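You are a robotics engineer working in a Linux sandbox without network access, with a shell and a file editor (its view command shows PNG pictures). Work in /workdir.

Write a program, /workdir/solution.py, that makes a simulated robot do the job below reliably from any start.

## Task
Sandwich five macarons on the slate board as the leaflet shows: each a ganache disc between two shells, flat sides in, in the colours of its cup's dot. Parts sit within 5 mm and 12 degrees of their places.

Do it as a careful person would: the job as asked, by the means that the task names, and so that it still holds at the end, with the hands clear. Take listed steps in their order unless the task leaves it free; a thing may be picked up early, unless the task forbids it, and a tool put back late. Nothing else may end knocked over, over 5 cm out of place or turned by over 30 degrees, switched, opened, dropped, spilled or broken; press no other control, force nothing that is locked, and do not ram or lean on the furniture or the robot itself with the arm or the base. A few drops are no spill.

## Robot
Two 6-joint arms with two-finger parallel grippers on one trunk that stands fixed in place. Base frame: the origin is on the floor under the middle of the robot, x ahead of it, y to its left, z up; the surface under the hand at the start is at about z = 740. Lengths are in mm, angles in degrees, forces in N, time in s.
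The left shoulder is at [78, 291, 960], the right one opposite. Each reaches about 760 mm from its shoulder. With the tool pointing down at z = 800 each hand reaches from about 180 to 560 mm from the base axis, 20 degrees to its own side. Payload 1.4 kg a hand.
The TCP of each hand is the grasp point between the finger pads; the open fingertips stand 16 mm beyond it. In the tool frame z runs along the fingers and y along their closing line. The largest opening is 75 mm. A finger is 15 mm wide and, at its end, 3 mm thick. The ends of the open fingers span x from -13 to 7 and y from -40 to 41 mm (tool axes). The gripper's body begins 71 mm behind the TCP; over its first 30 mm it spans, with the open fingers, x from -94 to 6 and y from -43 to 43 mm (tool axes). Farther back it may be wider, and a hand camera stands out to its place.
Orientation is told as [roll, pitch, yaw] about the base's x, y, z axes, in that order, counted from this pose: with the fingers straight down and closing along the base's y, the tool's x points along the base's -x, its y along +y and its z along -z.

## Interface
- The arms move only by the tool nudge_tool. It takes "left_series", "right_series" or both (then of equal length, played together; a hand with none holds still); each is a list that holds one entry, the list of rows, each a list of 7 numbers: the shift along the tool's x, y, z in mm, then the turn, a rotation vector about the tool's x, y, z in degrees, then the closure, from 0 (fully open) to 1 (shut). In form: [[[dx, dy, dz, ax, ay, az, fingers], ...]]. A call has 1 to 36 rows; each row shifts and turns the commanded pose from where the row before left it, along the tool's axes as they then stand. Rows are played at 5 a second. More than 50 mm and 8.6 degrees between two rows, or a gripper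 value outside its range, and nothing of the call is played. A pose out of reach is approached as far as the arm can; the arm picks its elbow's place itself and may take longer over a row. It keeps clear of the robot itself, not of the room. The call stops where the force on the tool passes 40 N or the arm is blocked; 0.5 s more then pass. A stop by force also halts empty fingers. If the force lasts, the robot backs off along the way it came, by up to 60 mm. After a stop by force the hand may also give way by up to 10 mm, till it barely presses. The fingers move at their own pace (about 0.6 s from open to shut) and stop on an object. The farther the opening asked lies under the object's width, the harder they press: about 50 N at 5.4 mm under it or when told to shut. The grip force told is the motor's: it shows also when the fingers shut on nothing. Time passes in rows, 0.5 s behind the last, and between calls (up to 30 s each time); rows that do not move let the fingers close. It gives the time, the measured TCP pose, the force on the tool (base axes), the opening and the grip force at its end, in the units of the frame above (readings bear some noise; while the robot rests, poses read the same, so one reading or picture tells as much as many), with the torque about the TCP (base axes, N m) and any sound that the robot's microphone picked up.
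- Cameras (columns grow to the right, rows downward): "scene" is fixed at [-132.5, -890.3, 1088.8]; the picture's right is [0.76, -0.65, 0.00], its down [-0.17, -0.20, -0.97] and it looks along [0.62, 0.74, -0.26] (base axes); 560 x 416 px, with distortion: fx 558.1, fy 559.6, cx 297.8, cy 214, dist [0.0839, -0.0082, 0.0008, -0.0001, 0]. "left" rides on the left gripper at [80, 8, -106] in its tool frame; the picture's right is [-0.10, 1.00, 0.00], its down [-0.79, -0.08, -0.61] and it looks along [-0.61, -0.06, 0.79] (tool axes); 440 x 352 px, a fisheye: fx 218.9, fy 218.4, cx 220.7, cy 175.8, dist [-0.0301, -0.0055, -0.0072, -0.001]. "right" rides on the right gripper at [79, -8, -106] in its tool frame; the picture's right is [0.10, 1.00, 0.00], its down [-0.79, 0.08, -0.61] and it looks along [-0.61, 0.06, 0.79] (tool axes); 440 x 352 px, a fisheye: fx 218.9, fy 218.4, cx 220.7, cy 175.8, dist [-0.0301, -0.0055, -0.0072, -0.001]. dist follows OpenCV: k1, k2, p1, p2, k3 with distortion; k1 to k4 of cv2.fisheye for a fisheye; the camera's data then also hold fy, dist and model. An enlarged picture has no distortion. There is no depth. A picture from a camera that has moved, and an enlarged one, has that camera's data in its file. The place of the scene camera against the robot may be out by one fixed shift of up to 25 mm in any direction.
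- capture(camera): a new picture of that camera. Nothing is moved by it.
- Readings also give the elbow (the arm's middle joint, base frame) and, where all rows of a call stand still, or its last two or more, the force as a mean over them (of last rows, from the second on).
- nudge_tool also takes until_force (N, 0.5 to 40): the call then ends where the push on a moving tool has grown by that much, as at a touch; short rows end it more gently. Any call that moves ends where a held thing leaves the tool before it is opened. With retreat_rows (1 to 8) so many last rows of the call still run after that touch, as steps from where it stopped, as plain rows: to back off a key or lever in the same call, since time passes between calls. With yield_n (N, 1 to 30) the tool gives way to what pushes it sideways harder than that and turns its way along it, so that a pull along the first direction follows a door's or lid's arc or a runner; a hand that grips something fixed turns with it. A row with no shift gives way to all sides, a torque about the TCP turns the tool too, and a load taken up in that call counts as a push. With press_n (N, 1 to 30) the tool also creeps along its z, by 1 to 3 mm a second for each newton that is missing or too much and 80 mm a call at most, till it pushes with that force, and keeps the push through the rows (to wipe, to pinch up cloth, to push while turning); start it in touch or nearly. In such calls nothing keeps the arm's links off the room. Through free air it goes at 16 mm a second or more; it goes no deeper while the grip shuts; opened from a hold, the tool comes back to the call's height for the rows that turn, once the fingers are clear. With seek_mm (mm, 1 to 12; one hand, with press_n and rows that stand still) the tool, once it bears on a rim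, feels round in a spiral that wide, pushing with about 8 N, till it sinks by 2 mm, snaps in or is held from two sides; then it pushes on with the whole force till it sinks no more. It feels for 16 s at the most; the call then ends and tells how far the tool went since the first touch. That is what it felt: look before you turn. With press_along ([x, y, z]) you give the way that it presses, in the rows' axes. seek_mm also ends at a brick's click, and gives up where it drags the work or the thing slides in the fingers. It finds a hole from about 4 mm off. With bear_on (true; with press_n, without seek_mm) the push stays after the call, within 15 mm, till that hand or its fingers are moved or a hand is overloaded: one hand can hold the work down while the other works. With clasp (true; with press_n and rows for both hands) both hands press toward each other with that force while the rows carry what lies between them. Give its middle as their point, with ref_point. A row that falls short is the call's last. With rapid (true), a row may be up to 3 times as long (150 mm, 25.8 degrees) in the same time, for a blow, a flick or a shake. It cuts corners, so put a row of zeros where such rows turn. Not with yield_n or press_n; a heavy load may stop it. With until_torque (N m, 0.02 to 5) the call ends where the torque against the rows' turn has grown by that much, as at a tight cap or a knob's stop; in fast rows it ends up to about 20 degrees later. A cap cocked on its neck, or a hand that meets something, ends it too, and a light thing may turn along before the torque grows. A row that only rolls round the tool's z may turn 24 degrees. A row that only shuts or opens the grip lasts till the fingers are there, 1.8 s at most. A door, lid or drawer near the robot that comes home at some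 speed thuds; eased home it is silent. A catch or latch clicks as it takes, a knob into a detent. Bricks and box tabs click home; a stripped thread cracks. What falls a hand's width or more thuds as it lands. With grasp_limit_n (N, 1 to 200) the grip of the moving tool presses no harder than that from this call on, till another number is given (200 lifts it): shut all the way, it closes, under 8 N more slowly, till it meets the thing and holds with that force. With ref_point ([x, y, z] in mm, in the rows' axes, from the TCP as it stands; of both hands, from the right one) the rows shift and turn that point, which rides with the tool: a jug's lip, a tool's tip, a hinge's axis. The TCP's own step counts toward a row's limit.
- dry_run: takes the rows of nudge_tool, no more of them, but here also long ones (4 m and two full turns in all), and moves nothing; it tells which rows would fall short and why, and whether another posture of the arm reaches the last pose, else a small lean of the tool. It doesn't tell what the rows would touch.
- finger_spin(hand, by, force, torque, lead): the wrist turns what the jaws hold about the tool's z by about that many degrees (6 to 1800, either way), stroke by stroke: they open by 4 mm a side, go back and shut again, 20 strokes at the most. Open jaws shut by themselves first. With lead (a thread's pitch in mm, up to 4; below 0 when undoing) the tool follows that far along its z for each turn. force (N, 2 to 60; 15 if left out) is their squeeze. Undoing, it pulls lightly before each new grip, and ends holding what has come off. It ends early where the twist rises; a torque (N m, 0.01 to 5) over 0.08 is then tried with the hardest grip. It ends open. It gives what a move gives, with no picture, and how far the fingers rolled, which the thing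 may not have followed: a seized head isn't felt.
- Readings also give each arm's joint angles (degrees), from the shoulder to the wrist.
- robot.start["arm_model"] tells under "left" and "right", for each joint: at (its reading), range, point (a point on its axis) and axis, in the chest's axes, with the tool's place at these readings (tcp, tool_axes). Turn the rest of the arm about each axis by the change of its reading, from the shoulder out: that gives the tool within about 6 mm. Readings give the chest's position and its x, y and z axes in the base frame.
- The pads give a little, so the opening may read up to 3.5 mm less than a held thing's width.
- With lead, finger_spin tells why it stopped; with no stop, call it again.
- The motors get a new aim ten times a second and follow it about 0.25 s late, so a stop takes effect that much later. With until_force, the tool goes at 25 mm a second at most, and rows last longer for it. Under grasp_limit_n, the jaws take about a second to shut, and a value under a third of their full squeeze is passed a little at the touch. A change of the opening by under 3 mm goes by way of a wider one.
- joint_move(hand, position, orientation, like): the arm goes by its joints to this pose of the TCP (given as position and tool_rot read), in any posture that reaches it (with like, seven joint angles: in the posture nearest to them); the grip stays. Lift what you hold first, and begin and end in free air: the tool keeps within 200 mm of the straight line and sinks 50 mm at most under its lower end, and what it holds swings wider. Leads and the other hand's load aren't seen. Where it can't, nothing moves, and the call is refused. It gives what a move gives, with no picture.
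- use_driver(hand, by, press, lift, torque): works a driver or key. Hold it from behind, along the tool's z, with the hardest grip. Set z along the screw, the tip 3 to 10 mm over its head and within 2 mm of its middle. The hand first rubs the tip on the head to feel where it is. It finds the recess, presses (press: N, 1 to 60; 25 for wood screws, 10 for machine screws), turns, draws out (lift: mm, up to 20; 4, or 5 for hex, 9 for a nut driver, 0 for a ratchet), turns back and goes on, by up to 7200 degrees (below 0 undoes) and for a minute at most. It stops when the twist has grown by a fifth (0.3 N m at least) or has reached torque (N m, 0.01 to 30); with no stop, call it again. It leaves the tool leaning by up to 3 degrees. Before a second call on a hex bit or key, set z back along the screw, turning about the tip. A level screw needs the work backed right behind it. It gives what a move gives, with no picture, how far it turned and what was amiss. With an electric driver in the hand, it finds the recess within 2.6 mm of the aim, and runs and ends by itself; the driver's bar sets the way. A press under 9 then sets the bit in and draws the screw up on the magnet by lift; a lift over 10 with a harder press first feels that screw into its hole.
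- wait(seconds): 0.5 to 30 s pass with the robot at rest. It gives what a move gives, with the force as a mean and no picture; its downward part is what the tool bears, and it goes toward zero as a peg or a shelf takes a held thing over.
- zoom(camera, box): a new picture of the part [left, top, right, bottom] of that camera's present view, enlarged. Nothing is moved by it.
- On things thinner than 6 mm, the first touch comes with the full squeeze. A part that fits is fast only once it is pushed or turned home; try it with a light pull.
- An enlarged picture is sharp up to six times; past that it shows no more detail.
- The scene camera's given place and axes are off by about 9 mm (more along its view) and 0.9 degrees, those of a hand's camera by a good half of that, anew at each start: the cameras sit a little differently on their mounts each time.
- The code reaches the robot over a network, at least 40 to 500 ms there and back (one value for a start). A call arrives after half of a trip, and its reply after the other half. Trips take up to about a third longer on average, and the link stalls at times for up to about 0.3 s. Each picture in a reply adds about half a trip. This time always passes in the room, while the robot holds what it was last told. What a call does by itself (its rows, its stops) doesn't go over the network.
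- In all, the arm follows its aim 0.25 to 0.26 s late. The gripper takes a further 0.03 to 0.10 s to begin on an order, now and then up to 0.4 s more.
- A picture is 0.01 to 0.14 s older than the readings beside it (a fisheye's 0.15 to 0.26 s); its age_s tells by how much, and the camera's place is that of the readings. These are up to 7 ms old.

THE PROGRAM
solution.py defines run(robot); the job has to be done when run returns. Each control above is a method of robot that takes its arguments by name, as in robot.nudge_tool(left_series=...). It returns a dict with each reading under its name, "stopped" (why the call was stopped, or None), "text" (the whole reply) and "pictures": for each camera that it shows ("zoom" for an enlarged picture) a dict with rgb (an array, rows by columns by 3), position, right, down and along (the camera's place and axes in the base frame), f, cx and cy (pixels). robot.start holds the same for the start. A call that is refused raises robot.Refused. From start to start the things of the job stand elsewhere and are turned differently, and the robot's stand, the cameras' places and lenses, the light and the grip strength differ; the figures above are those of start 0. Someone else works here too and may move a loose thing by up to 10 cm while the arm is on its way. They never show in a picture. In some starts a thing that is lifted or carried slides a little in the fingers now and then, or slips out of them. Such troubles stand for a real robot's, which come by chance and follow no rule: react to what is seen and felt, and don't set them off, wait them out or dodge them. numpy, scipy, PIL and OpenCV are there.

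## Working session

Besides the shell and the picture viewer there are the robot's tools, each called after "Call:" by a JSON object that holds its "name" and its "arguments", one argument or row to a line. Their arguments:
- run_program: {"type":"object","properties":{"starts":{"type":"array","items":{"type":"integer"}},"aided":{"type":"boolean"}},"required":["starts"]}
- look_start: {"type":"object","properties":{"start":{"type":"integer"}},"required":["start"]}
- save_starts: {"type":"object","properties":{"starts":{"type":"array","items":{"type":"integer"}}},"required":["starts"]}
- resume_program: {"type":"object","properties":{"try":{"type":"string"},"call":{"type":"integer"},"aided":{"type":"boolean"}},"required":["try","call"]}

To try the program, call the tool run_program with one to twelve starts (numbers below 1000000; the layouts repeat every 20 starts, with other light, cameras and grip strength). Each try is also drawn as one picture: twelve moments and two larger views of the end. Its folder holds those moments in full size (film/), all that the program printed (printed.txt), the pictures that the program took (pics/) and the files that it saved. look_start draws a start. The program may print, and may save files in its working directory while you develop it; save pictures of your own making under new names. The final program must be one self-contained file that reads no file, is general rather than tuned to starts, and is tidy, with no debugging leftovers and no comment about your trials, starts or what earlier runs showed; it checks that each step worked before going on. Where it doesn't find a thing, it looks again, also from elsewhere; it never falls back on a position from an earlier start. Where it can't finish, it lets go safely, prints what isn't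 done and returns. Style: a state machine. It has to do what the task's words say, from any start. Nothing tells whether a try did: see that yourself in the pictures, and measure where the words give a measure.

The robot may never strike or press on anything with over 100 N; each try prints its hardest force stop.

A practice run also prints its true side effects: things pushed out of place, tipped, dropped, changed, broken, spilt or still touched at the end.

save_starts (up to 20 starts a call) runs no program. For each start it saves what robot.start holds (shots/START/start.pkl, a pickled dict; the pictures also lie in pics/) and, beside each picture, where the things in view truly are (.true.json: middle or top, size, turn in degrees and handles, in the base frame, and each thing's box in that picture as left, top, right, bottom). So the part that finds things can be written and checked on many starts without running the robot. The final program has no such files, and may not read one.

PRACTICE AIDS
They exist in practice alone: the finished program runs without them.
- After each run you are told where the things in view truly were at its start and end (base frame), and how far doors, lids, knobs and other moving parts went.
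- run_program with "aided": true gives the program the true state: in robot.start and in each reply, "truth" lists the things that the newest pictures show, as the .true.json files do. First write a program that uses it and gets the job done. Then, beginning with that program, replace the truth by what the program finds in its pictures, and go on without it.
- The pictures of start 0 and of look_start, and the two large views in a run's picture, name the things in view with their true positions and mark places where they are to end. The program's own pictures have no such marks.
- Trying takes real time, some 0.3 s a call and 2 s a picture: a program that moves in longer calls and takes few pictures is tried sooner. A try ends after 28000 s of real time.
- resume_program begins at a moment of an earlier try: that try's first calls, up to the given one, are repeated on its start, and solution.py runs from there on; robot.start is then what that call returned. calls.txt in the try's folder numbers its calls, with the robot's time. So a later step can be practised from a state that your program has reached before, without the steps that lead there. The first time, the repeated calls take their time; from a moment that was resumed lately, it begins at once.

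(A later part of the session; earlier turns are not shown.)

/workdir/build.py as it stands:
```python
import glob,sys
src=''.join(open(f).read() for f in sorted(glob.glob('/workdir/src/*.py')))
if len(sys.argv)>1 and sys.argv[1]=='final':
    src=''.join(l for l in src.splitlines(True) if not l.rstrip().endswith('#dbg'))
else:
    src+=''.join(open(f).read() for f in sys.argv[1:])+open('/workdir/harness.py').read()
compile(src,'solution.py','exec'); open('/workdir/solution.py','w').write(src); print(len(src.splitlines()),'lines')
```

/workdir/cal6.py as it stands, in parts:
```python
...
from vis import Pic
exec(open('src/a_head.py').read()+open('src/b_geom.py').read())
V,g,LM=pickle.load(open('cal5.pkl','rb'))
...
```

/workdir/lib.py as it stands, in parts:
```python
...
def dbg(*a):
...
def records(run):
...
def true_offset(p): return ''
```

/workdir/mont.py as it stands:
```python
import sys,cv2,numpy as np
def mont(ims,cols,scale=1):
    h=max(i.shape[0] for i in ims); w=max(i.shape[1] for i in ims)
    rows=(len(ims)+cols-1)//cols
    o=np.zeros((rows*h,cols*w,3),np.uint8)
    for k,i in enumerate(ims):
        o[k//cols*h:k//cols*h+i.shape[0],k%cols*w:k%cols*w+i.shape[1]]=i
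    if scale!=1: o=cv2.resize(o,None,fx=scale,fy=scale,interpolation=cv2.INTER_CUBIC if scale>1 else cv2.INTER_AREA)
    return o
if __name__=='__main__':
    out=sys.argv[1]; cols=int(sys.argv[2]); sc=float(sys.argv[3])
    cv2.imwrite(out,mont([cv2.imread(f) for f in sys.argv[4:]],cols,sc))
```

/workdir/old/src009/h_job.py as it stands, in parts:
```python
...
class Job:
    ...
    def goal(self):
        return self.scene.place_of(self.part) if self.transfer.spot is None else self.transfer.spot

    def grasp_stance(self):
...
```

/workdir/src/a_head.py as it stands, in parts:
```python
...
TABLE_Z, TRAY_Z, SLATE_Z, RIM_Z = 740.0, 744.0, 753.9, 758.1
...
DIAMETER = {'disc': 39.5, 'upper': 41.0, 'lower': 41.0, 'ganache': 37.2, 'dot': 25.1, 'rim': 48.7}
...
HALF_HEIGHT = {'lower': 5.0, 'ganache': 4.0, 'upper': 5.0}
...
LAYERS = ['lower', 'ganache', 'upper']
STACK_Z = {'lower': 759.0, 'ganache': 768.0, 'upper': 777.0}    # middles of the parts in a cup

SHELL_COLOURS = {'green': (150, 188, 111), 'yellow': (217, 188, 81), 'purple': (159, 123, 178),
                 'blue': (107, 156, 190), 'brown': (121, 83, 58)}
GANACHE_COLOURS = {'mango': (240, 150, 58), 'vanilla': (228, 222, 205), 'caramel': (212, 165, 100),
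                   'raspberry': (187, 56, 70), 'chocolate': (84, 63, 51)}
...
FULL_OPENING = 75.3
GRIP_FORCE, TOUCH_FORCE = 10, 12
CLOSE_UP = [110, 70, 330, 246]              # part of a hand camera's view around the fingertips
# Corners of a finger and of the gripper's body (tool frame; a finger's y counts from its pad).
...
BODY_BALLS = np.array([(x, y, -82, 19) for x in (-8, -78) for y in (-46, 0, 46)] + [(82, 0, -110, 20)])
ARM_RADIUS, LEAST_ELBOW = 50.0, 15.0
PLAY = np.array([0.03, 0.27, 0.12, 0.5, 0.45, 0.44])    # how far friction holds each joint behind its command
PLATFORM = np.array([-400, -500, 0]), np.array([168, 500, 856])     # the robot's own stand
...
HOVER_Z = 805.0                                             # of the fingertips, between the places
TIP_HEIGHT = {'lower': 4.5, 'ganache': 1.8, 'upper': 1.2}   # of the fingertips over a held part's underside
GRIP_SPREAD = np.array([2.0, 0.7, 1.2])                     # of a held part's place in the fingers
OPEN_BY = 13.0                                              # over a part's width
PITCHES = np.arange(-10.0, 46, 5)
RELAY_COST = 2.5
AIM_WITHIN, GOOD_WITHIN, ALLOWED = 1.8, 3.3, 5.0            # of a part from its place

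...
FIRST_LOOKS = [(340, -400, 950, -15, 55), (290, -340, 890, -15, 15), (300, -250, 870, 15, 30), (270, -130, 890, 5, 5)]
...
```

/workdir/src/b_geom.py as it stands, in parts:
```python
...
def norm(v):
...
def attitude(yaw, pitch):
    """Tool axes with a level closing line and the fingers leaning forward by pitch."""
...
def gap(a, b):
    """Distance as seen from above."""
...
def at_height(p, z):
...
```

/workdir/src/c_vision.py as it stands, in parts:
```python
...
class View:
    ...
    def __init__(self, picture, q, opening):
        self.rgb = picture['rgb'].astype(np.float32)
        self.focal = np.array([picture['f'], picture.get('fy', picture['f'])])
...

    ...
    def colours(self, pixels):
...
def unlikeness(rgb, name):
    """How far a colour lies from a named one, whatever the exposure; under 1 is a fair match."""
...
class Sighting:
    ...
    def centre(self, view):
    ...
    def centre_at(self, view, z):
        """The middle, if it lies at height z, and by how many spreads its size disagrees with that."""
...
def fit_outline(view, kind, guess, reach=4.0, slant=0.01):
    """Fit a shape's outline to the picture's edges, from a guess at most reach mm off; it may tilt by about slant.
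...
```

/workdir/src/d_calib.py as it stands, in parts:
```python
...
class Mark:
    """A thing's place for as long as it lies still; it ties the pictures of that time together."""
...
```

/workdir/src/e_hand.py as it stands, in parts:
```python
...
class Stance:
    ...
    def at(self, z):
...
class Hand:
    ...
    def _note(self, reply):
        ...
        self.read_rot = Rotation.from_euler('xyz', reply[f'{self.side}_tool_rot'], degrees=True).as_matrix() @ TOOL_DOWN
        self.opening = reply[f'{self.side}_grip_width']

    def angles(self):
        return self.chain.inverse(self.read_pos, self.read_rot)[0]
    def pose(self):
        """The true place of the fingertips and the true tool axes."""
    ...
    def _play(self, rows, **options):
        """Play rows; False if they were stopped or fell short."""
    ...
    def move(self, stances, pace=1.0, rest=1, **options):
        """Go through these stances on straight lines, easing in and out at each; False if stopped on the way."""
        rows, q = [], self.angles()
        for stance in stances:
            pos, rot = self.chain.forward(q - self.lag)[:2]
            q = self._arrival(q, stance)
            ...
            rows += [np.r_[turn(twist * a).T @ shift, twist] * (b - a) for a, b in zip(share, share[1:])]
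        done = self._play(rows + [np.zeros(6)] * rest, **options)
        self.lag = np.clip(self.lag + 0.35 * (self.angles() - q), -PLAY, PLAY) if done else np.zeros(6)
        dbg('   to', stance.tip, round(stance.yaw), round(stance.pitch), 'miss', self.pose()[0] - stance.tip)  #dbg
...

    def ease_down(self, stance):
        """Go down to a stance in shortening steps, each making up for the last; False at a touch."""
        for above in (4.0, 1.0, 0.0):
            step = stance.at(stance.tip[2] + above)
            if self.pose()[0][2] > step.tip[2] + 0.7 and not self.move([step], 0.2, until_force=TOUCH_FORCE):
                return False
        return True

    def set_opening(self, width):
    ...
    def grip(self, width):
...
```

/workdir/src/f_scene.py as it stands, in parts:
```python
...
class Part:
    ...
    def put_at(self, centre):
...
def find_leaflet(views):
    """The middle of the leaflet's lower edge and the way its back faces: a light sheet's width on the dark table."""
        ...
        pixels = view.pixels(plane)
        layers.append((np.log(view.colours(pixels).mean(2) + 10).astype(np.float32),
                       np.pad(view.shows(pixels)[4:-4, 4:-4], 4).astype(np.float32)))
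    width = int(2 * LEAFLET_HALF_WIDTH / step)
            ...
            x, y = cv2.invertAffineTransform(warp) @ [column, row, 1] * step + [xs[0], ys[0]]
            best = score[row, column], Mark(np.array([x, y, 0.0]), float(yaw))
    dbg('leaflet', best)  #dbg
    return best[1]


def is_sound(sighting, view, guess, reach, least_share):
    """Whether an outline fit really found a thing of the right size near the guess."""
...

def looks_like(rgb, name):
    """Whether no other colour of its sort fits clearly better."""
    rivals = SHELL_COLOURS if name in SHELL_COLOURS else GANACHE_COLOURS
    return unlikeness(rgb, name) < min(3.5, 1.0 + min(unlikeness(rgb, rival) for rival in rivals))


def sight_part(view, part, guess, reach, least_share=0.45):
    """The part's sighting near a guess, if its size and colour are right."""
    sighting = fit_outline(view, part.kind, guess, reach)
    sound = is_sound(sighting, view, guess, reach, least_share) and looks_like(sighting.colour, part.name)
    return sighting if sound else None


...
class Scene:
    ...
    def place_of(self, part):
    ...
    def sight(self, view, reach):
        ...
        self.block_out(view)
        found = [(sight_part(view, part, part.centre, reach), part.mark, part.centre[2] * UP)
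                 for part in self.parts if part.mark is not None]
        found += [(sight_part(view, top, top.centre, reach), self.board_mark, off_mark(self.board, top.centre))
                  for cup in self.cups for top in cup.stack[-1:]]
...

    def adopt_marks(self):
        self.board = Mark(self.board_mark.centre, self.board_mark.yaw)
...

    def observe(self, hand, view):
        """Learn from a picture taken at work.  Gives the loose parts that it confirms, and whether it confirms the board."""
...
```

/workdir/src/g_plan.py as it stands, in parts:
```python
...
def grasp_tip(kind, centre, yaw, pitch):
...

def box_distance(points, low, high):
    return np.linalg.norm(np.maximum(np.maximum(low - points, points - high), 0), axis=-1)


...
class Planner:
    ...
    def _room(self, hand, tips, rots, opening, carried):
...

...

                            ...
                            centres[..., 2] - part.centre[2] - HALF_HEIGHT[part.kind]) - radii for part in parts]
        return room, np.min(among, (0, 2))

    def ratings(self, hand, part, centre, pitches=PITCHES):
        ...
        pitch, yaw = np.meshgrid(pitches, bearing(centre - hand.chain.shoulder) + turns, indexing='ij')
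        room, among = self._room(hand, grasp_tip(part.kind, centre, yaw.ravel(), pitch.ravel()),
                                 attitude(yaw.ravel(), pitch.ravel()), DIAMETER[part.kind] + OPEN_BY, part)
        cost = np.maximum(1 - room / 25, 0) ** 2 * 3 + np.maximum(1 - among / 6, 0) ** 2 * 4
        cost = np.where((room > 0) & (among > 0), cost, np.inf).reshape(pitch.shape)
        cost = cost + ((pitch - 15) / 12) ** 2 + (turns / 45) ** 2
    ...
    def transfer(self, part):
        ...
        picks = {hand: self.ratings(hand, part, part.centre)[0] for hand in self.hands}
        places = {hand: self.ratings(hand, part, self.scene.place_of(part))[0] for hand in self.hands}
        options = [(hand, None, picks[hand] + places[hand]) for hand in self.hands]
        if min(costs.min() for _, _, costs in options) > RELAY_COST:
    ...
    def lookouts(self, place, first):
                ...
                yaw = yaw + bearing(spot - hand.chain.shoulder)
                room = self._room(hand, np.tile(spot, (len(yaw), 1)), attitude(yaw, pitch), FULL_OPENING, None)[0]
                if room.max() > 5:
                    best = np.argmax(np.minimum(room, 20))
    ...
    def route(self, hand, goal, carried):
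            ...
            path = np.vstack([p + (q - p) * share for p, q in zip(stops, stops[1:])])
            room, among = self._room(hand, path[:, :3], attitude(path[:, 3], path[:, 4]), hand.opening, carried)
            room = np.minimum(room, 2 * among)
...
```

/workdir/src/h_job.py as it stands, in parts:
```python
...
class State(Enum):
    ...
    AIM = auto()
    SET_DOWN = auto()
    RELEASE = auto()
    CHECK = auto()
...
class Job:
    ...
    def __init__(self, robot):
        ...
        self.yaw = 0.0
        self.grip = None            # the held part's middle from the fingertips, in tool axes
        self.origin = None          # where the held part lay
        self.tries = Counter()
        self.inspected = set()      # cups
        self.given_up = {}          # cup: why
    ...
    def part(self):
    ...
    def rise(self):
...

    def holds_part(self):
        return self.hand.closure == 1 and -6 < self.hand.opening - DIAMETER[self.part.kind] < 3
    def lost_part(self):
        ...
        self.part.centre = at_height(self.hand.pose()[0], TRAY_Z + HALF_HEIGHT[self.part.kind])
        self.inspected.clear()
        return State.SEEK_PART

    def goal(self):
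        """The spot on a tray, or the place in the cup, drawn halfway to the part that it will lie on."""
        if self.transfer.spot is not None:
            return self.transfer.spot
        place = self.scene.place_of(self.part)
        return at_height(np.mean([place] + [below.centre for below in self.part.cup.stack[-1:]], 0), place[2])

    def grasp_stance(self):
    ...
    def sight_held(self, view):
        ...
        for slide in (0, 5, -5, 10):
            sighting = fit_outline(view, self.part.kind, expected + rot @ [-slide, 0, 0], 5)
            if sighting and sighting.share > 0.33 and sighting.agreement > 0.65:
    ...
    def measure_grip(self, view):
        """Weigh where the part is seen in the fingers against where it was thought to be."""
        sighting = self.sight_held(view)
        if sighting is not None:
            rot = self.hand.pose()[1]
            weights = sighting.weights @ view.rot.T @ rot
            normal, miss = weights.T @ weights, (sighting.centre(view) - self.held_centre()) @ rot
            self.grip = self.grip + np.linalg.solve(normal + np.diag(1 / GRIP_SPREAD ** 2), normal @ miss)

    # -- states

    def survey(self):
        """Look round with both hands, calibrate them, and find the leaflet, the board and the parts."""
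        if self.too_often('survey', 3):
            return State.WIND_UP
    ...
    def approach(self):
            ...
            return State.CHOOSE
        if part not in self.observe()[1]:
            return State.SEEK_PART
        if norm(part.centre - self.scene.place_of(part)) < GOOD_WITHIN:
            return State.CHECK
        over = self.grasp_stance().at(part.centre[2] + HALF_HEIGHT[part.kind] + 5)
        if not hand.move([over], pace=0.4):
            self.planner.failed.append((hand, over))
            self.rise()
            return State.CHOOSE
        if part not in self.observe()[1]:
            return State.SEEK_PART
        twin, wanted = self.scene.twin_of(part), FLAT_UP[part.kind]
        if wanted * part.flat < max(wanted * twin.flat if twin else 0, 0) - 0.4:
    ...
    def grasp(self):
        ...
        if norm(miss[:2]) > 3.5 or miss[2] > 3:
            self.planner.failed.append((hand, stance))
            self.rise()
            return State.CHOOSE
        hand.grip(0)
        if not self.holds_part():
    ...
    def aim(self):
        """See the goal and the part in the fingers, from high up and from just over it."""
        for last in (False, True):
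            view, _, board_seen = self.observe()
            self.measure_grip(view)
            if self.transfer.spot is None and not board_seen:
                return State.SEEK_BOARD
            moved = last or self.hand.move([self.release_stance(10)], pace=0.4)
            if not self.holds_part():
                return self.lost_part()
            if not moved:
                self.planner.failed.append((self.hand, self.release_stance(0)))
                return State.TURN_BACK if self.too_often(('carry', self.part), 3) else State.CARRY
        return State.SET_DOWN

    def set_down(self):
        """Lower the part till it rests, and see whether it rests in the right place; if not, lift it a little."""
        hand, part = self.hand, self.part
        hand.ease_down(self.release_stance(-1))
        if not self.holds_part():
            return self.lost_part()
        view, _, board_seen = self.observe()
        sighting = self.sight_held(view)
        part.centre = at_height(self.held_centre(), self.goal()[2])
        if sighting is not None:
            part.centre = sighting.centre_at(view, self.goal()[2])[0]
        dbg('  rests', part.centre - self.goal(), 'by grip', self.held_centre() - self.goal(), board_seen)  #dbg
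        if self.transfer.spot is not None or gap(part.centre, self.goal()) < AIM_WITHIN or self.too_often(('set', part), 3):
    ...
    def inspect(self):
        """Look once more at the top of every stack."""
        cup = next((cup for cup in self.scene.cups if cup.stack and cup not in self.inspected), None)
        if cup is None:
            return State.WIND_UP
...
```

```bash
cd /workdir && grep -H "^leaflet" runs/0{09,10,11,12}_start*/log.txt | sed 's/np.float32//; s/Mark(centre=array//; s/, anchor=None//' | cut -c6-110; python3 pics.py 012_15:SURVEY::0 012_15:SURVEY::2 012_15:SURVEY::3 012_15:SURVEY::5 012_15:SURVEY::25 012_15:SURVEY::28 >/dev/null
```

```text
009_start0/log.txt:leaflet ((0.8530726), ([ 506.9, -201.8,    0. ]), yaw=2.0))
009_start0/log.txt:leaflet ((0.91499954), ([ 503., -202.,    0.]), yaw=0.0))
009_start13/log.txt:leaflet ((0.9213041), ([452.1, -92.6,   0. ]), yaw=2.0))
009_start13/log.txt:leaflet ((0.90360737), ([452., -91.,   0.]), yaw=0.0))
009_start6/log.txt:leaflet ((0.93599737), ([ 431., -214.,    0.]), yaw=0.0))
009_start6/log.txt:leaflet ((0.9114127), ([ 434., -208.,    0.]), yaw=0.0))
009_start8/log.txt:leaflet ((0.8253771), ([ 452., -154.,    0.]), yaw=0.0))
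009_start8/log.txt:leaflet ((0.8809746), ([ 452., -154.,    0.]), yaw=0.0))
012_start0/log.txt:leaflet ((0.87281716), ([ 506.9, -201.8,    0. ]), yaw=2.0))
012_start0/log.txt:leaflet ((0.9237239), ([ 503., -202.,    0.]), yaw=0.0))
012_start13/log.txt:leaflet ((0.9655791), ([446.2, -95.8,   0. ]), yaw=2.0))
012_start13/log.txt:leaflet ((0.9194253), ([452., -91.,   0.]), yaw=0.0))
012_start15/log.txt:leaflet ((0.79269004), ([ 437., -214.,    0.]), yaw=0.0))
012_start15/log.txt:leaflet ((0.816756), ([ 571.7, -270.6,    0. ]), yaw=-2.0))
012_start15/log.txt:leaflet ((0.9047233), ([ 568.7, -270.5,    0. ]), yaw=-2.0))
012_start3/log.txt:leaflet ((0.8291341), ([ 612.3, -210.1,    0. ]), yaw=2.0))
012_start3/log.txt:leaflet ((0.83822536), ([ 614., -211.,    0.]), yaw=0.0))
012_start6/log.txt:leaflet ((0.9089265), ([ 434., -211.,    0.]), yaw=0.0))
012_start6/log.txt:leaflet ((0.90765095), ([ 434., -208.,    0.]), yaw=0.0))
012_start8/log.txt:leaflet ((0.85284907), ([ 451.5, -161.7,    0. ]), yaw=2.0))
012_start8/log.txt:leaflet ((0.88311106), ([ 449., -157.,    0.]), yaw=0.0))
```

View /workdir/v/a.png

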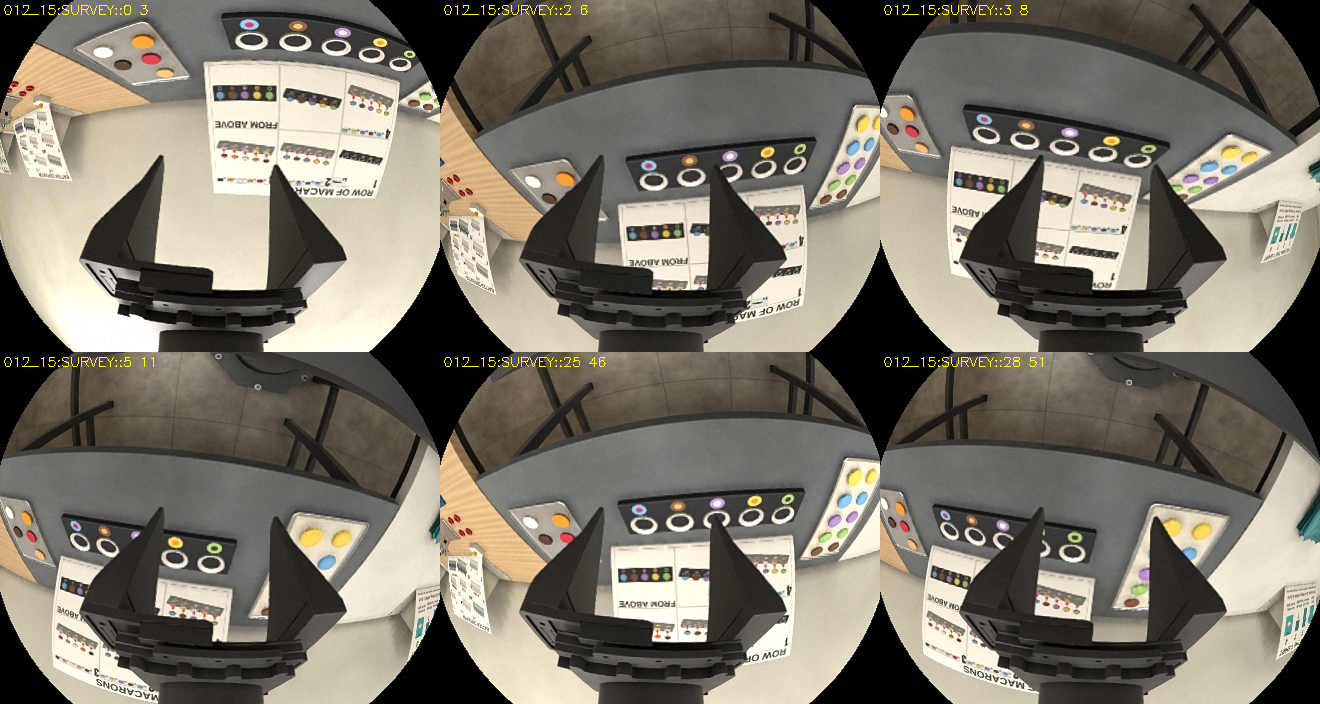

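```bash
cd /workdir && cat >> lib.py <<'E'
class Replay:
    class Refused(Exception): pass
    def __init__(s,R): s.R=R; s.start=R[0][2]; s.n=0
    def __getattr__(s,name):
        def call(**kw):
            s.n+=1; assert s.R[s.n][0]==name,(s.n,name,s.R[s.n][0]); return s.R[s.n][2]
        return call
E
cat > t39.py <<'E'
from lib import *
np.set_printoptions(precision=1)
for run in sys.argv[1:]:
    job=Job(Replay(records(run)))
    job.take_turn(job.left); job.look_round(job.right,FIRST_LOOKS,np.zeros(3)); m=job.right.model
    print(run,'tips',m.fingertips,'leaflet raw',find_leaflet(m.survey).centre)
    for sl in(.3,.2,.2):
        T=job.register((sl,)); print(m.flaws,find_leaflet(m.survey).centre,len(T))
        if len(sys.argv)==2:
            for k,f in T.items(): print('   ',f[0][1].sort,k.centre[:2],[(m.survey.index(v),*b.centre[:2].round().astype(int).tolist(),round(b.width)) for v,b in f])
E
python3 t39.py 012_start15 | head -50
```

```text
012_start15 tips [[ -0.6 -10.7 144. ]] leaflet raw [305.1 -11.2   0. ]
[-0.1 -0.4  1.6  0.8 -0.5  1.9  0.1  0.1  0.6  0.7 -0.6  2.3 -0.8 -1.3 -0.   0.2  0.2  6.4  0.1  2. ] [ 437. -217.    0.] 32
    disc [656.5  45.5] [(0, 653, 28, 40)]
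    dot [ 440.6 -253.6] [(0, 453, -265, 24), (3, 473, -247, 26), (4, 473, -247, 26)]
    rim [ 481.3 -187.6] [(0, 491, -199, 50), (2, 494, -189, 51), (3, 516, -176, 53), (4, 516, -175, 53)]
    rim [ 482.1 -253.9] [(0, 496, -264, 52), (3, 520, -246, 54), (4, 520, -245, 53)]
    disc [ 519.4 -653.5] [(0, 563, -692, 39), (1, 561, -691, 42)]
    disc [ 591.5 -586.3] [(0, 636, -615, 42), (1, 633, -614, 42), (3, 653, -602, 37)]
    rim [ 480.4 -388.8] [(0, 505, -402, 52), (2, 504, -392, 53), (3, 526, -390, 56), (5, 502, -372, 51)]
    rim [ 481.9 -321.6] [(0, 501, -332, 53), (2, 501, -324, 51), (3, 523, -317, 55), (4, 523, -317, 54)]
    disc [ 449.7 -653.6] [(0, 488, -693, 41), (2, 482, -665, 40)]
    dot [ 441.3 -320.8] [(0, 459, -331, 24), (2, 458, -324, 22), (3, 477, -318, 24), (4, 477, -317, 26), (5, 462, -306, 27)]
    disc [ 518.8 -582.2] [(0, 557, -612, 43), (1, 557, -611, 43), (3, 573, -598, 41)]
    disc [ 452.8 -561.6] [(0, 486, -591, 45), (3, 500, -576, 44)]
    dot [ 437.9 -387.5] [(0, 462, -401, 31), (2, 461, -392, 31), (3, 480, -389, 32), (5, 461, -372, 23)]
    disc [457.1  40.8] [(2, 458, 32, 40), (3, 480, 60, 41), (4, 480, 60, 39)]
    disc [652.2 112.9] [(2, 651, 113, 40)]
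    disc [663.   52.3] [(2, 666, 54, 40)]
    disc [591.8  46.4] [(2, 595, 46, 41)]
    disc [525.6  43.9] [(2, 528, 40, 39)]
    disc [584.3 108.6] [(2, 583, 105, 39)]
    rim [ 481.2 -121.4] [(2, 490, -124, 51), (4, 514, -105, 53), (5, 503, -105, 49)]
    disc [517.9 105.8] [(2, 516, 98, 38)]
    dot [ 438.4 -187.5] [(2, 452, -191, 30), (3, 471, -177, 32), (4, 471, -176, 30), (5, 461, -173, 31)]
    dot [ 438.6 -122.1] [(2, 449, -125, 30), (3, 468, -109, 31), (4, 468, -108, 31), (5, 461, -106, 29)]
    disc [450.1 104.6] [(3, 468, 122, 39)]
    disc [527.5  46.8] [(3, 556, 70, 41), (4, 555, 70, 41)]
    disc [384.2 101.3] [(3, 397, 111, 38), (5, 400, 123, 41)]
    disc [518.8 108.5] [(3, 542, 132, 38), (4, 541, 131, 39)]
    disc [387.7  35.2] [(3, 406, 50, 41)]
    disc [ 447.1 -556.6] [(5, 474, -535, 40)]
    disc [ 578.8 -580.5] [(5, 607, -557, 41)]
    disc [ 511.  -578.2] [(5, 536, -553, 38)]
    disc [ 510.8 -647.7] [(5, 534, -616, 35)]
[-0.1  0.5  1.2  0.9 -0.4  1.9  0.1  0.1  0.6  0.1 -0.1  1.7 -0.5 -1.6 -0.1  0.2  0.2  6.6  0.1  2.1] [ 437. -214.    0.] 25
    dot [ 438.  -252.6] [(0, 439, -254, 25), (2, 439, -254, 25), (3, 440, -253, 25), (4, 441, -253, 26)]
    rim [ 477.9 -386.9] [(0, 481, -389, 50), (2, 481, -389, 52), (3, 483, -389, 53), (5, 478, -389, 51)]
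    rim [ 479.  -187.1] [(0, 480, -189, 50), (2, 481, -188, 50), (3, 481, -187, 50), (4, 482, -187, 50)]
    rim [ 479.5 -253. ] [(0, 480, -254, 51), (3, 482, -254, 51), (4, 482, -254, 50)]
    disc [ 583.  -580.3] [(0, 591, -586, 38), (1, 590, -585, 40), (3, 591, -586, 41), (5, 580, -583, 38)]
    disc [ 513.  -577.3] [(0, 519, -583, 40), (1, 519, -582, 40), (3, 519, -582, 38), (5, 510, -577, 38)]
    rim [ 478.8 -320.4] [(0, 481, -322, 51), (2, 481, -323, 51), (3, 483, -321, 52), (4, 483, -321, 51), (5, 479, -323, 50)]
    disc [ 512.4 -646.7] [(0, 518, -653, 38), (1, 518, -652, 38), (2, 516, -651, 35), (5, 508, -644, 36)]
    disc [ 445.3 -646.7] [(0, 451, -652, 39), (2, 448, -653, 41)]
    disc [ 448.7 -557.4] [(0, 454, -562, 42), (2, 452, -562, 41), (3, 454, -562, 41), (5, 448, -557, 40)]
    dot [ 439.  -319.3] [(0, 442, -320, 23), (2, 440, -321, 22), (3, 441, -320, 27), (4, 441, -321, 24), (5, 439, -321, 27)]
    dot [ 435.9 -385.7] [(0, 440, -387, 29), (2, 439, -388, 30), (3, 441, -388, 30), (5, 437, -388, 23)]
    disc [455.   40.4] [(2, 456, 39, 41), (3, 458, 42, 39), (4, 457, 42, 41)]
    disc [650.  113.7] [(2, 653, 114, 40)]
    disc [524.5  45.6] [(2, 526, 44, 40), (3, 528, 47, 39), (4, 526, 46, 39)]
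```

```bash
cd /workdir && python3 - <<'E'
p='src/f_scene.py'; s=open(p).read()
s=s.replace("""        layers.append((np.log(view.colours(pixels).mean(2) + 10).astype(np.float32),
""","""        dark = 0.3 * np.percentile(view.rgb, 97)
        layers.append((np.log(np.maximum(view.colours(pixels).mean(2), dark)).astype(np.float32),
""")
s=s.replace("""            best = score[row, column], Mark(np.array([x, y, 0.0]), float(yaw))
""","""            best = score[row, column], Mark(np.array([x, y, 0.0]), float(yaw))
            second = score[:, np.abs(np.arange(len(xs)) - column) > 10].max()  #dbg
""")
s=s.replace("dbg('leaflet', best)  #dbg","dbg('leaflet', best[1] and ('%.2f %.2f' % (best[0], second), best[1].centre, best[1].yaw))  #dbg")
open(p,'w').write(s)
E
cat > t39.py <<'E'
from lib import *
import lib
np.set_printoptions(precision=1)
for run in sys.argv[1:]:
    job=Job(Replay(records(run))); lib.VERBOSE=False
    job.take_turn(job.left); job.look_round(job.right,FIRST_LOOKS,np.zeros(3)); m=job.right.model
    job.register((.3,.2)); lib.VERBOSE=True; print(run,end=' '); find_leaflet(m.survey)
E
python3 t39.py 012_start*  2>/dev/null; python3 t39.py 012_start{0,3,6,8,13,15}
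```

```text
012_start0 leaflet ('0.89 0.31', array([ 506.9, -201.8,    0. ]), 2.0)
012_start3 leaflet ('0.89 0.54', array([ 609.4, -213.2,    0. ]), 2.0)
012_start6 leaflet ('0.91 0.45', array([ 434., -211.,    0.]), 0.0)
012_start8 leaflet ('0.88 0.30', array([ 451.5, -161.7,    0. ]), 2.0)
012_start13 leaflet ('0.97 0.36', array([446.2, -95.8,   0. ]), 2.0)
012_start15 leaflet ('0.79 0.45', array([ 575., -277.,    0.]), 0.0)
```

```bash
cd /workdir && python3 - <<'E'
def edit(p,*pairs):
    s=open(p).read()
    for a,b in pairs:
        assert s.count(a)==1,(p,a,s.count(a)); s=s.replace(a,b)
    open(p,'w').write(s)
edit('src/a_head.py',
("{'lower': 759.0, 'ganache': 768.0, 'upper': 777.0}","{'lower': 759.7, 'ganache': 768.4, 'upper': 777.6}"),
("GRIP_FORCE, TOUCH_FORCE = 10, 12\n","GRIP_FORCE, TOUCH_FORCE, STOP_FORCE = 10, 4, 12\n"),
("ARM_RADIUS, LEAST_ELBOW = 50.0, 15.0\n","ARM_RADIUS = 50.0\nLEAST_ELBOW, STEADY_ELBOW = 20.0, 40.0      # an arm stretched beyond the second is slow to settle\n"),
("{'lower': 4.5, 'ganache': 1.8","{'lower': 5.5, 'ganache': 1.8"),
("np.array([2.0, 0.7, 1.2])                     # of a held part's place in the fingers\n","np.array([2.0, 0.7, 1.5])                     # of a held part's place in the fingers\nHELD_LOOKS = 0.99                                           # of its size, as the fingers shade its edge\n"),
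("= 1.8, 3.3, 5.0 ","= 2.0, 3.0, 4.5 "))
edit('src/e_hand.py',
("""        self.opening = reply[f'{self.side}_grip_width']
""","""        self.opening = reply[f'{self.side}_grip_width']
        self.support = reply[f'{self.side}_wrist_force'][2]
"""),
("""        rows, q = [], self.angles()
        for stance in stances:""","""        rows, q = [], self.angles()
        elbow = q[2]
        for stance in stances:"""),
("""        done = self._play(rows + [np.zeros(6)] * rest, **options)
""","""        if min(elbow, q[2]) < STEADY_ELBOW and abs(q[2] - elbow) > 2:
            rest += 13
        done = self._play(rows + [np.zeros(6)] * rest, **options)
"""),
("""    def ease_down(self, stance):
        \"\"\"Go down to a stance in shortening steps, each making up for the last; False at a touch.\"\"\"
        for above in (4.0, 1.0, 0.0):
            step = stance.at(stance.tip[2] + above)
            if self.pose()[0][2] > step.tip[2] + 0.7 and not self.move([step], 0.2, until_force=TOUCH_FORCE):
                return False
        return True
""","""    def ease_down(self, stance, heights=(4, 1, 0)):
        \"\"\"Go down through these heights over a stance, each step making up for the last; a touch ends it.\"\"\"
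        in_air = self.support
        for above in heights:
            step = stance.at(stance.tip[2] + above)
            if self.pose()[0][2] > step.tip[2] + 0.7:
                stopped = not self.move([step], 0.2, until_force=STOP_FORCE)
                if stopped or above < 2 and self.support > in_air + TOUCH_FORCE:
                    return
"""))
edit('src/f_scene.py',
("""def looks_like(rgb, name):
    \"\"\"Whether no other colour of its sort fits clearly better.\"\"\"
    rivals = SHELL_COLOURS if name in SHELL_COLOURS else GANACHE_COLOURS
    return unlikeness(rgb, name) < min(3.5, 1.0 + min(unlikeness(rgb, rival) for rival in rivals))


def sight_part(view, part, guess, reach, least_share=0.45):
    \"\"\"The part's sighting near a guess, if its size and colour are right.\"\"\"
    sighting = fit_outline(view, part.kind, guess, reach)
    sound = is_sound(sighting, view, guess, reach, least_share) and looks_like(sighting.colour, part.name)
    return sighting if sound else None
""","""def looks_like(rgb, name, margin=1.0):
    \"\"\"Whether no other colour of its sort fits better by more than this margin.\"\"\"
    rivals = SHELL_COLOURS if name in SHELL_COLOURS else GANACHE_COLOURS
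    return unlikeness(rgb, name) < margin + min(2.5, *(unlikeness(rgb, rival) for rival in rivals))


def fit_part(view, kind, guess, reach):
    \"\"\"Fit a part's outline as level, unless it fits clearly better when tilted.\"\"\"
    level = fit_outline(view, kind, guess, reach)
    if level is None or level.agreement > 0.85:
        return level
    tilted = fit_outline(view, kind, guess, reach, slant=6)
    return tilted if tilted and tilted.agreement > level.agreement + 0.1 else level


def sight_part(view, part, reach):
    \"\"\"The part's sighting near its known place, if its size and colour are right.\"\"\"
    sighting = fit_part(view, part.kind, part.centre, reach)
    sound = is_sound(sighting, view, part.centre, reach, 0.45) and looks_like(sighting.colour, part.name, 2)
    return sighting if sound else None
"""),
("sight_part(view, part, part.centre, reach)","sight_part(view, part, reach)"),
("sight_part(view, top, top.centre, reach)","sight_part(view, top, reach)"),
("""    def adopt_marks(self):""","""    def lies_right(self, view, part):
        \"\"\"Whether this picture shows a part in its place.\"\"\"
        sighting, place = sight_part(view, part, 5), self.place_of(part)
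        dbg('  below', sighting and sighting.centre_at(view, place[2])[0] - place, true_offset(part))  #dbg
        return sighting is not None and gap(sighting.centre_at(view, place[2])[0], place) < ALLOWED

    def adopt_marks(self):"""))
edit('src/g_plan.py',
("""def box_distance(""","""def viewing_height(pitch):
    \"\"\"The least height over its goal at which the hand's camera still looks down on it.\"\"\"
    return max(10.0, 2.4 * (pitch - 25))


def box_distance("""),
("""the arm's room in mm (below 0 if out of reach), and the hand's room among the parts.\"\"\"""","""the arm's room (below 0 if out of reach), the hand's room among the parts, the elbow's bend.\"\"\""""),
("        return room, np.min(among, (0, 2))","        return room, np.min(among, (0, 2)), q[:, 2]"),
("""        room, among = self._room(hand, grasp_tip(part.kind, centre, yaw.ravel(), pitch.ravel()),
                                 attitude(yaw.ravel(), pitch.ravel()), DIAMETER[part.kind] + OPEN_BY, part)
        cost = np.maximum(1 - room / 25, 0) ** 2 * 3 + np.maximum(1 - among / 6, 0) ** 2 * 4
""","""        room, among, bend = self._room(hand, grasp_tip(part.kind, centre, yaw.ravel(), pitch.ravel()),
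                                       attitude(yaw.ravel(), pitch.ravel()), DIAMETER[part.kind] + OPEN_BY, part)
        cost = (np.maximum(1 - room / 25, 0) ** 2 * 3 + np.maximum(1 - among / 6, 0) ** 2 * 4
                + np.maximum(STEADY_ELBOW + 5 - bend, 0) ** 2 / 12)
"""),
("""        places = {hand: self.ratings(hand, part, self.scene.place_of(part))[0] for hand in self.hands}
""","""        flat_view = np.maximum(PITCHES - 25, 0) / 1.8
        places = {hand: self.ratings(hand, part, self.scene.place_of(part))[0] + flat_view for hand in self.hands}
"""),
("""                room = self._room(hand, np.tile(spot, (len(yaw), 1)), attitude(yaw, pitch), FULL_OPENING, None)[0]
""","""                room, _, bend = self._room(hand, np.tile(spot, (len(yaw), 1)), attitude(yaw, pitch), FULL_OPENING, None)
                room = np.minimum(room, bend - STEADY_ELBOW)
"""),
("            room, among = self._room(hand, path","            room, among, _ = self._room(hand, path"))
edit('src/h_job.py',
("""        \"\"\"The spot on a tray, or the place in the cup, drawn halfway to the part that it will lie on.\"\"\"
        if self.transfer.spot is not None:
            return self.transfer.spot
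        place = self.scene.place_of(self.part)
        return at_height(np.mean([place] + [below.centre for below in self.part.cup.stack[-1:]], 0), place[2])
""","""        return self.scene.place_of(self.part) if self.transfer.spot is None else self.transfer.spot
"""),
("sighting = fit_outline(view, self.part.kind, expected","sighting = fit_part(view, self.part.kind, expected"),
("""                return sighting
        dbg('  held: not""","""                return replace(sighting, local=sighting.local * HELD_LOOKS)
        dbg('  held: not"""),
("""        \"\"\"Weigh where the part is seen in the fingers against where it was thought to be.\"\"\"
""","""        \"\"\"Weigh where the part is seen in the fingers against where it was thought to be; gives the sighting.\"\"\"
"""),
("""normal @ miss)
""","""normal @ miss)
        return sighting
"""),
("""        if part not in self.observe()[1]:
            return State.SEEK_PART
        if norm(part.centre - self.scene.place_of(part)) < GOOD_WITHIN:
            return State.CHECK
        over = self.grasp_stance().at(part.centre[2] + HALF_HEIGHT[part.kind] + 5)
        if not hand.move([over], pace=0.4):
            self.planner.failed.append((hand, over))
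            self.rise()
            return State.CHOOSE
        if part not in self.observe()[1]:
            return State.SEEK_PART
""","""        if part not in self.observe()[1]:
            return self.try_otherwise(self.grasp_stance(), State.SEEK_PART)
        if norm(part.centre - self.scene.place_of(part)) < GOOD_WITHIN:
            return State.CHECK
        over = self.grasp_stance().at(part.centre[2] + viewing_height(self.transfer.pitch))
        if not hand.move([over], pace=0.4):
            return self.try_otherwise(over, State.CHOOSE)
        if part not in self.observe()[1]:
            return self.try_otherwise(over, State.SEEK_PART)
"""),
("""            self.planner.failed.append((hand, stance))
            self.rise()
            return State.CHOOSE
        hand.grip(0)""","""            return self.try_otherwise(stance, State.CHOOSE)
        hand.grip(0)"""),
("""    def holds_part(self):""","""    def try_otherwise(self, stance, state):
        \"\"\"Back away from a stance that didn't serve, and shun it from now on.\"\"\"
        self.planner.failed.append((self.hand, stance))
        self.rise()
        return state

    def holds_part(self):"""),
("""        for last in (False, True):
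            view, _, board_seen = self.observe()
            self.measure_grip(view)
            if self.transfer.spot is None and not board_seen:
                return State.SEEK_BOARD
            moved = last or self.hand.move([self.release_stance(10)], pace=0.4)
            if not self.holds_part():
                return self.lost_part()
            if not moved:
                self.planner.failed.append((self.hand, self.release_stance(0)))
                return State.TURN_BACK if self.too_often(('carry', self.part), 3) else State.CARRY
        return State.SET_DOWN
""","""        view, _, board_seen = self.observe()
        if self.transfer.spot is None:
            if not board_seen:
                return State.SEEK_BOARD
            stack = self.part.cup.stack
            if stack and not self.scene.lies_right(view, stack[-1]) and not self.too_often(('below', self.part), 1):
                below = stack.pop()
                below.put_at(below.centre)
                return State.TURN_BACK
        self.measure_grip(view)
        return State.CLOSE_IN

    def close_in(self):
        \"\"\"Bring the part just over its goal, and see both once more.\"\"\"
        over = self.release_stance(viewing_height(self.transfer.pitch))
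        arrived = self.hand.move([over], pace=0.4)
        if not self.holds_part():
            return self.lost_part()
        if not arrived:
            return self.try_otherwise(over, State.TURN_BACK if self.too_often(('carry', self.part), 3) else State.CARRY)
        view, _, board_seen = self.observe()
        self.measure_grip(view)
        return State.SET_DOWN if board_seen or self.transfer.spot is not None else State.SEEK_BOARD
"""),
("See the goal and the part in the fingers, from high up and from just over it.","See the goal, what already lies there, and the part in the fingers."),
("    SET_DOWN = auto()\n","    CLOSE_IN = auto()\n    SET_DOWN = auto()\n"),
("""        hand.ease_down(self.release_stance(-1))
""","""        hand.ease_down(self.release_stance(0), heights=(4, 1, -1, -2))
"""),
("""        sighting = self.sight_held(view)
        part.centre = at_height(self.held_centre(), self.goal()[2])
        if sighting is not None:
            part.centre = sighting.centre_at(view, self.goal()[2])[0]
        dbg('  rests', part.centre - self.goal(), 'by grip', self.held_centre() - self.goal(), board_seen)  #dbg
        if self.transfer.spot is not None or gap(part.centre, self.goal()) < AIM_WITHIN or self.too_often(('set', part), 3):
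            return State.RELEASE
        tip, rot = hand.pose()
        self.grip = (part.centre - tip) @ rot
        hand.move([hand.stance().at(tip[2] + 7)])
        return State.SET_DOWN
""","""        sighting, centre, goal = self.measure_grip(view), self.held_centre(), self.goal()
        tip, rot = hand.pose()
        on_rim = self.transfer.spot is None and tip[2] < RIM_Z + 1.5       # the fingertips may have landed first
        if sighting is not None:
            centre = sighting.centre_at(view, max(goal[2], centre[2]) if on_rim else goal[2])[0]
        dbg('  rests', centre - goal, 'by grip', self.held_centre() - goal, board_seen, on_rim, true_offset(part))  #dbg
        part.centre = at_height(centre, goal[2])
        if self.transfer.spot is not None or gap(centre, goal) < AIM_WITHIN or self.too_often(('set', part), 2):
            return State.RELEASE
        self.grip = (centre - tip) @ rot
        hand.move([hand.stance().at(tip[2] + 14)], pace=0.4)
        return State.CLOSE_IN
"""),
("view, _, board_seen = self.observe()\n        sighting, centre","view, _, board_seen = self.observe()\n        sighting, centre"),
("        self.inspected.clear()\n",""),
("""        cup = next((cup for cup in self.scene.cups if cup.stack and cup not in self.inspected), None)
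""","""        cup = next((cup for cup in self.scene.cups if cup not in self.inspected and cup not in self.given_up), None)
"""),
("""        self.grip = None
        self.part.centre = at_height(self.hand.pose()[0], TRAY_Z + HALF_HEIGHT[self.part.kind])
""","""        self.grip = None
        self.part.centre = at_height(self.hand.pose()[0], TRAY_Z + HALF_HEIGHT[self.part.kind])
        self.inspected.clear()
"""))
E
python3 build.py; sed -n '/def inspect/,/def wind_up/p' src/h_job.py
```

```text
1830 lines
    def inspect(self):
        """Look once more at the top of every stack."""
        cup = next((cup for cup in self.scene.cups if cup not in self.inspected and cup not in self.given_up), None)
        if cup is None:
            return State.WIND_UP
        self.inspected.add(cup)
        transfer = self.planner.transfer(cup.stack[-1])
        if transfer is None:
            return State.INSPECT
        self.take_turn(transfer.hand)
        self.transfer = replace(transfer, spot=None)
        self.yaw = self.planner.best_yaw(self.hand, self.part, self.part.centre, transfer.pitch)
        if not self.travel(self.grasp_stance().at(HOVER_Z + 15)):
            return State.INSPECT
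        cup.stack.pop().put_at(self.part.centre)
        return State.CHECK

    def wind_up(self):
```

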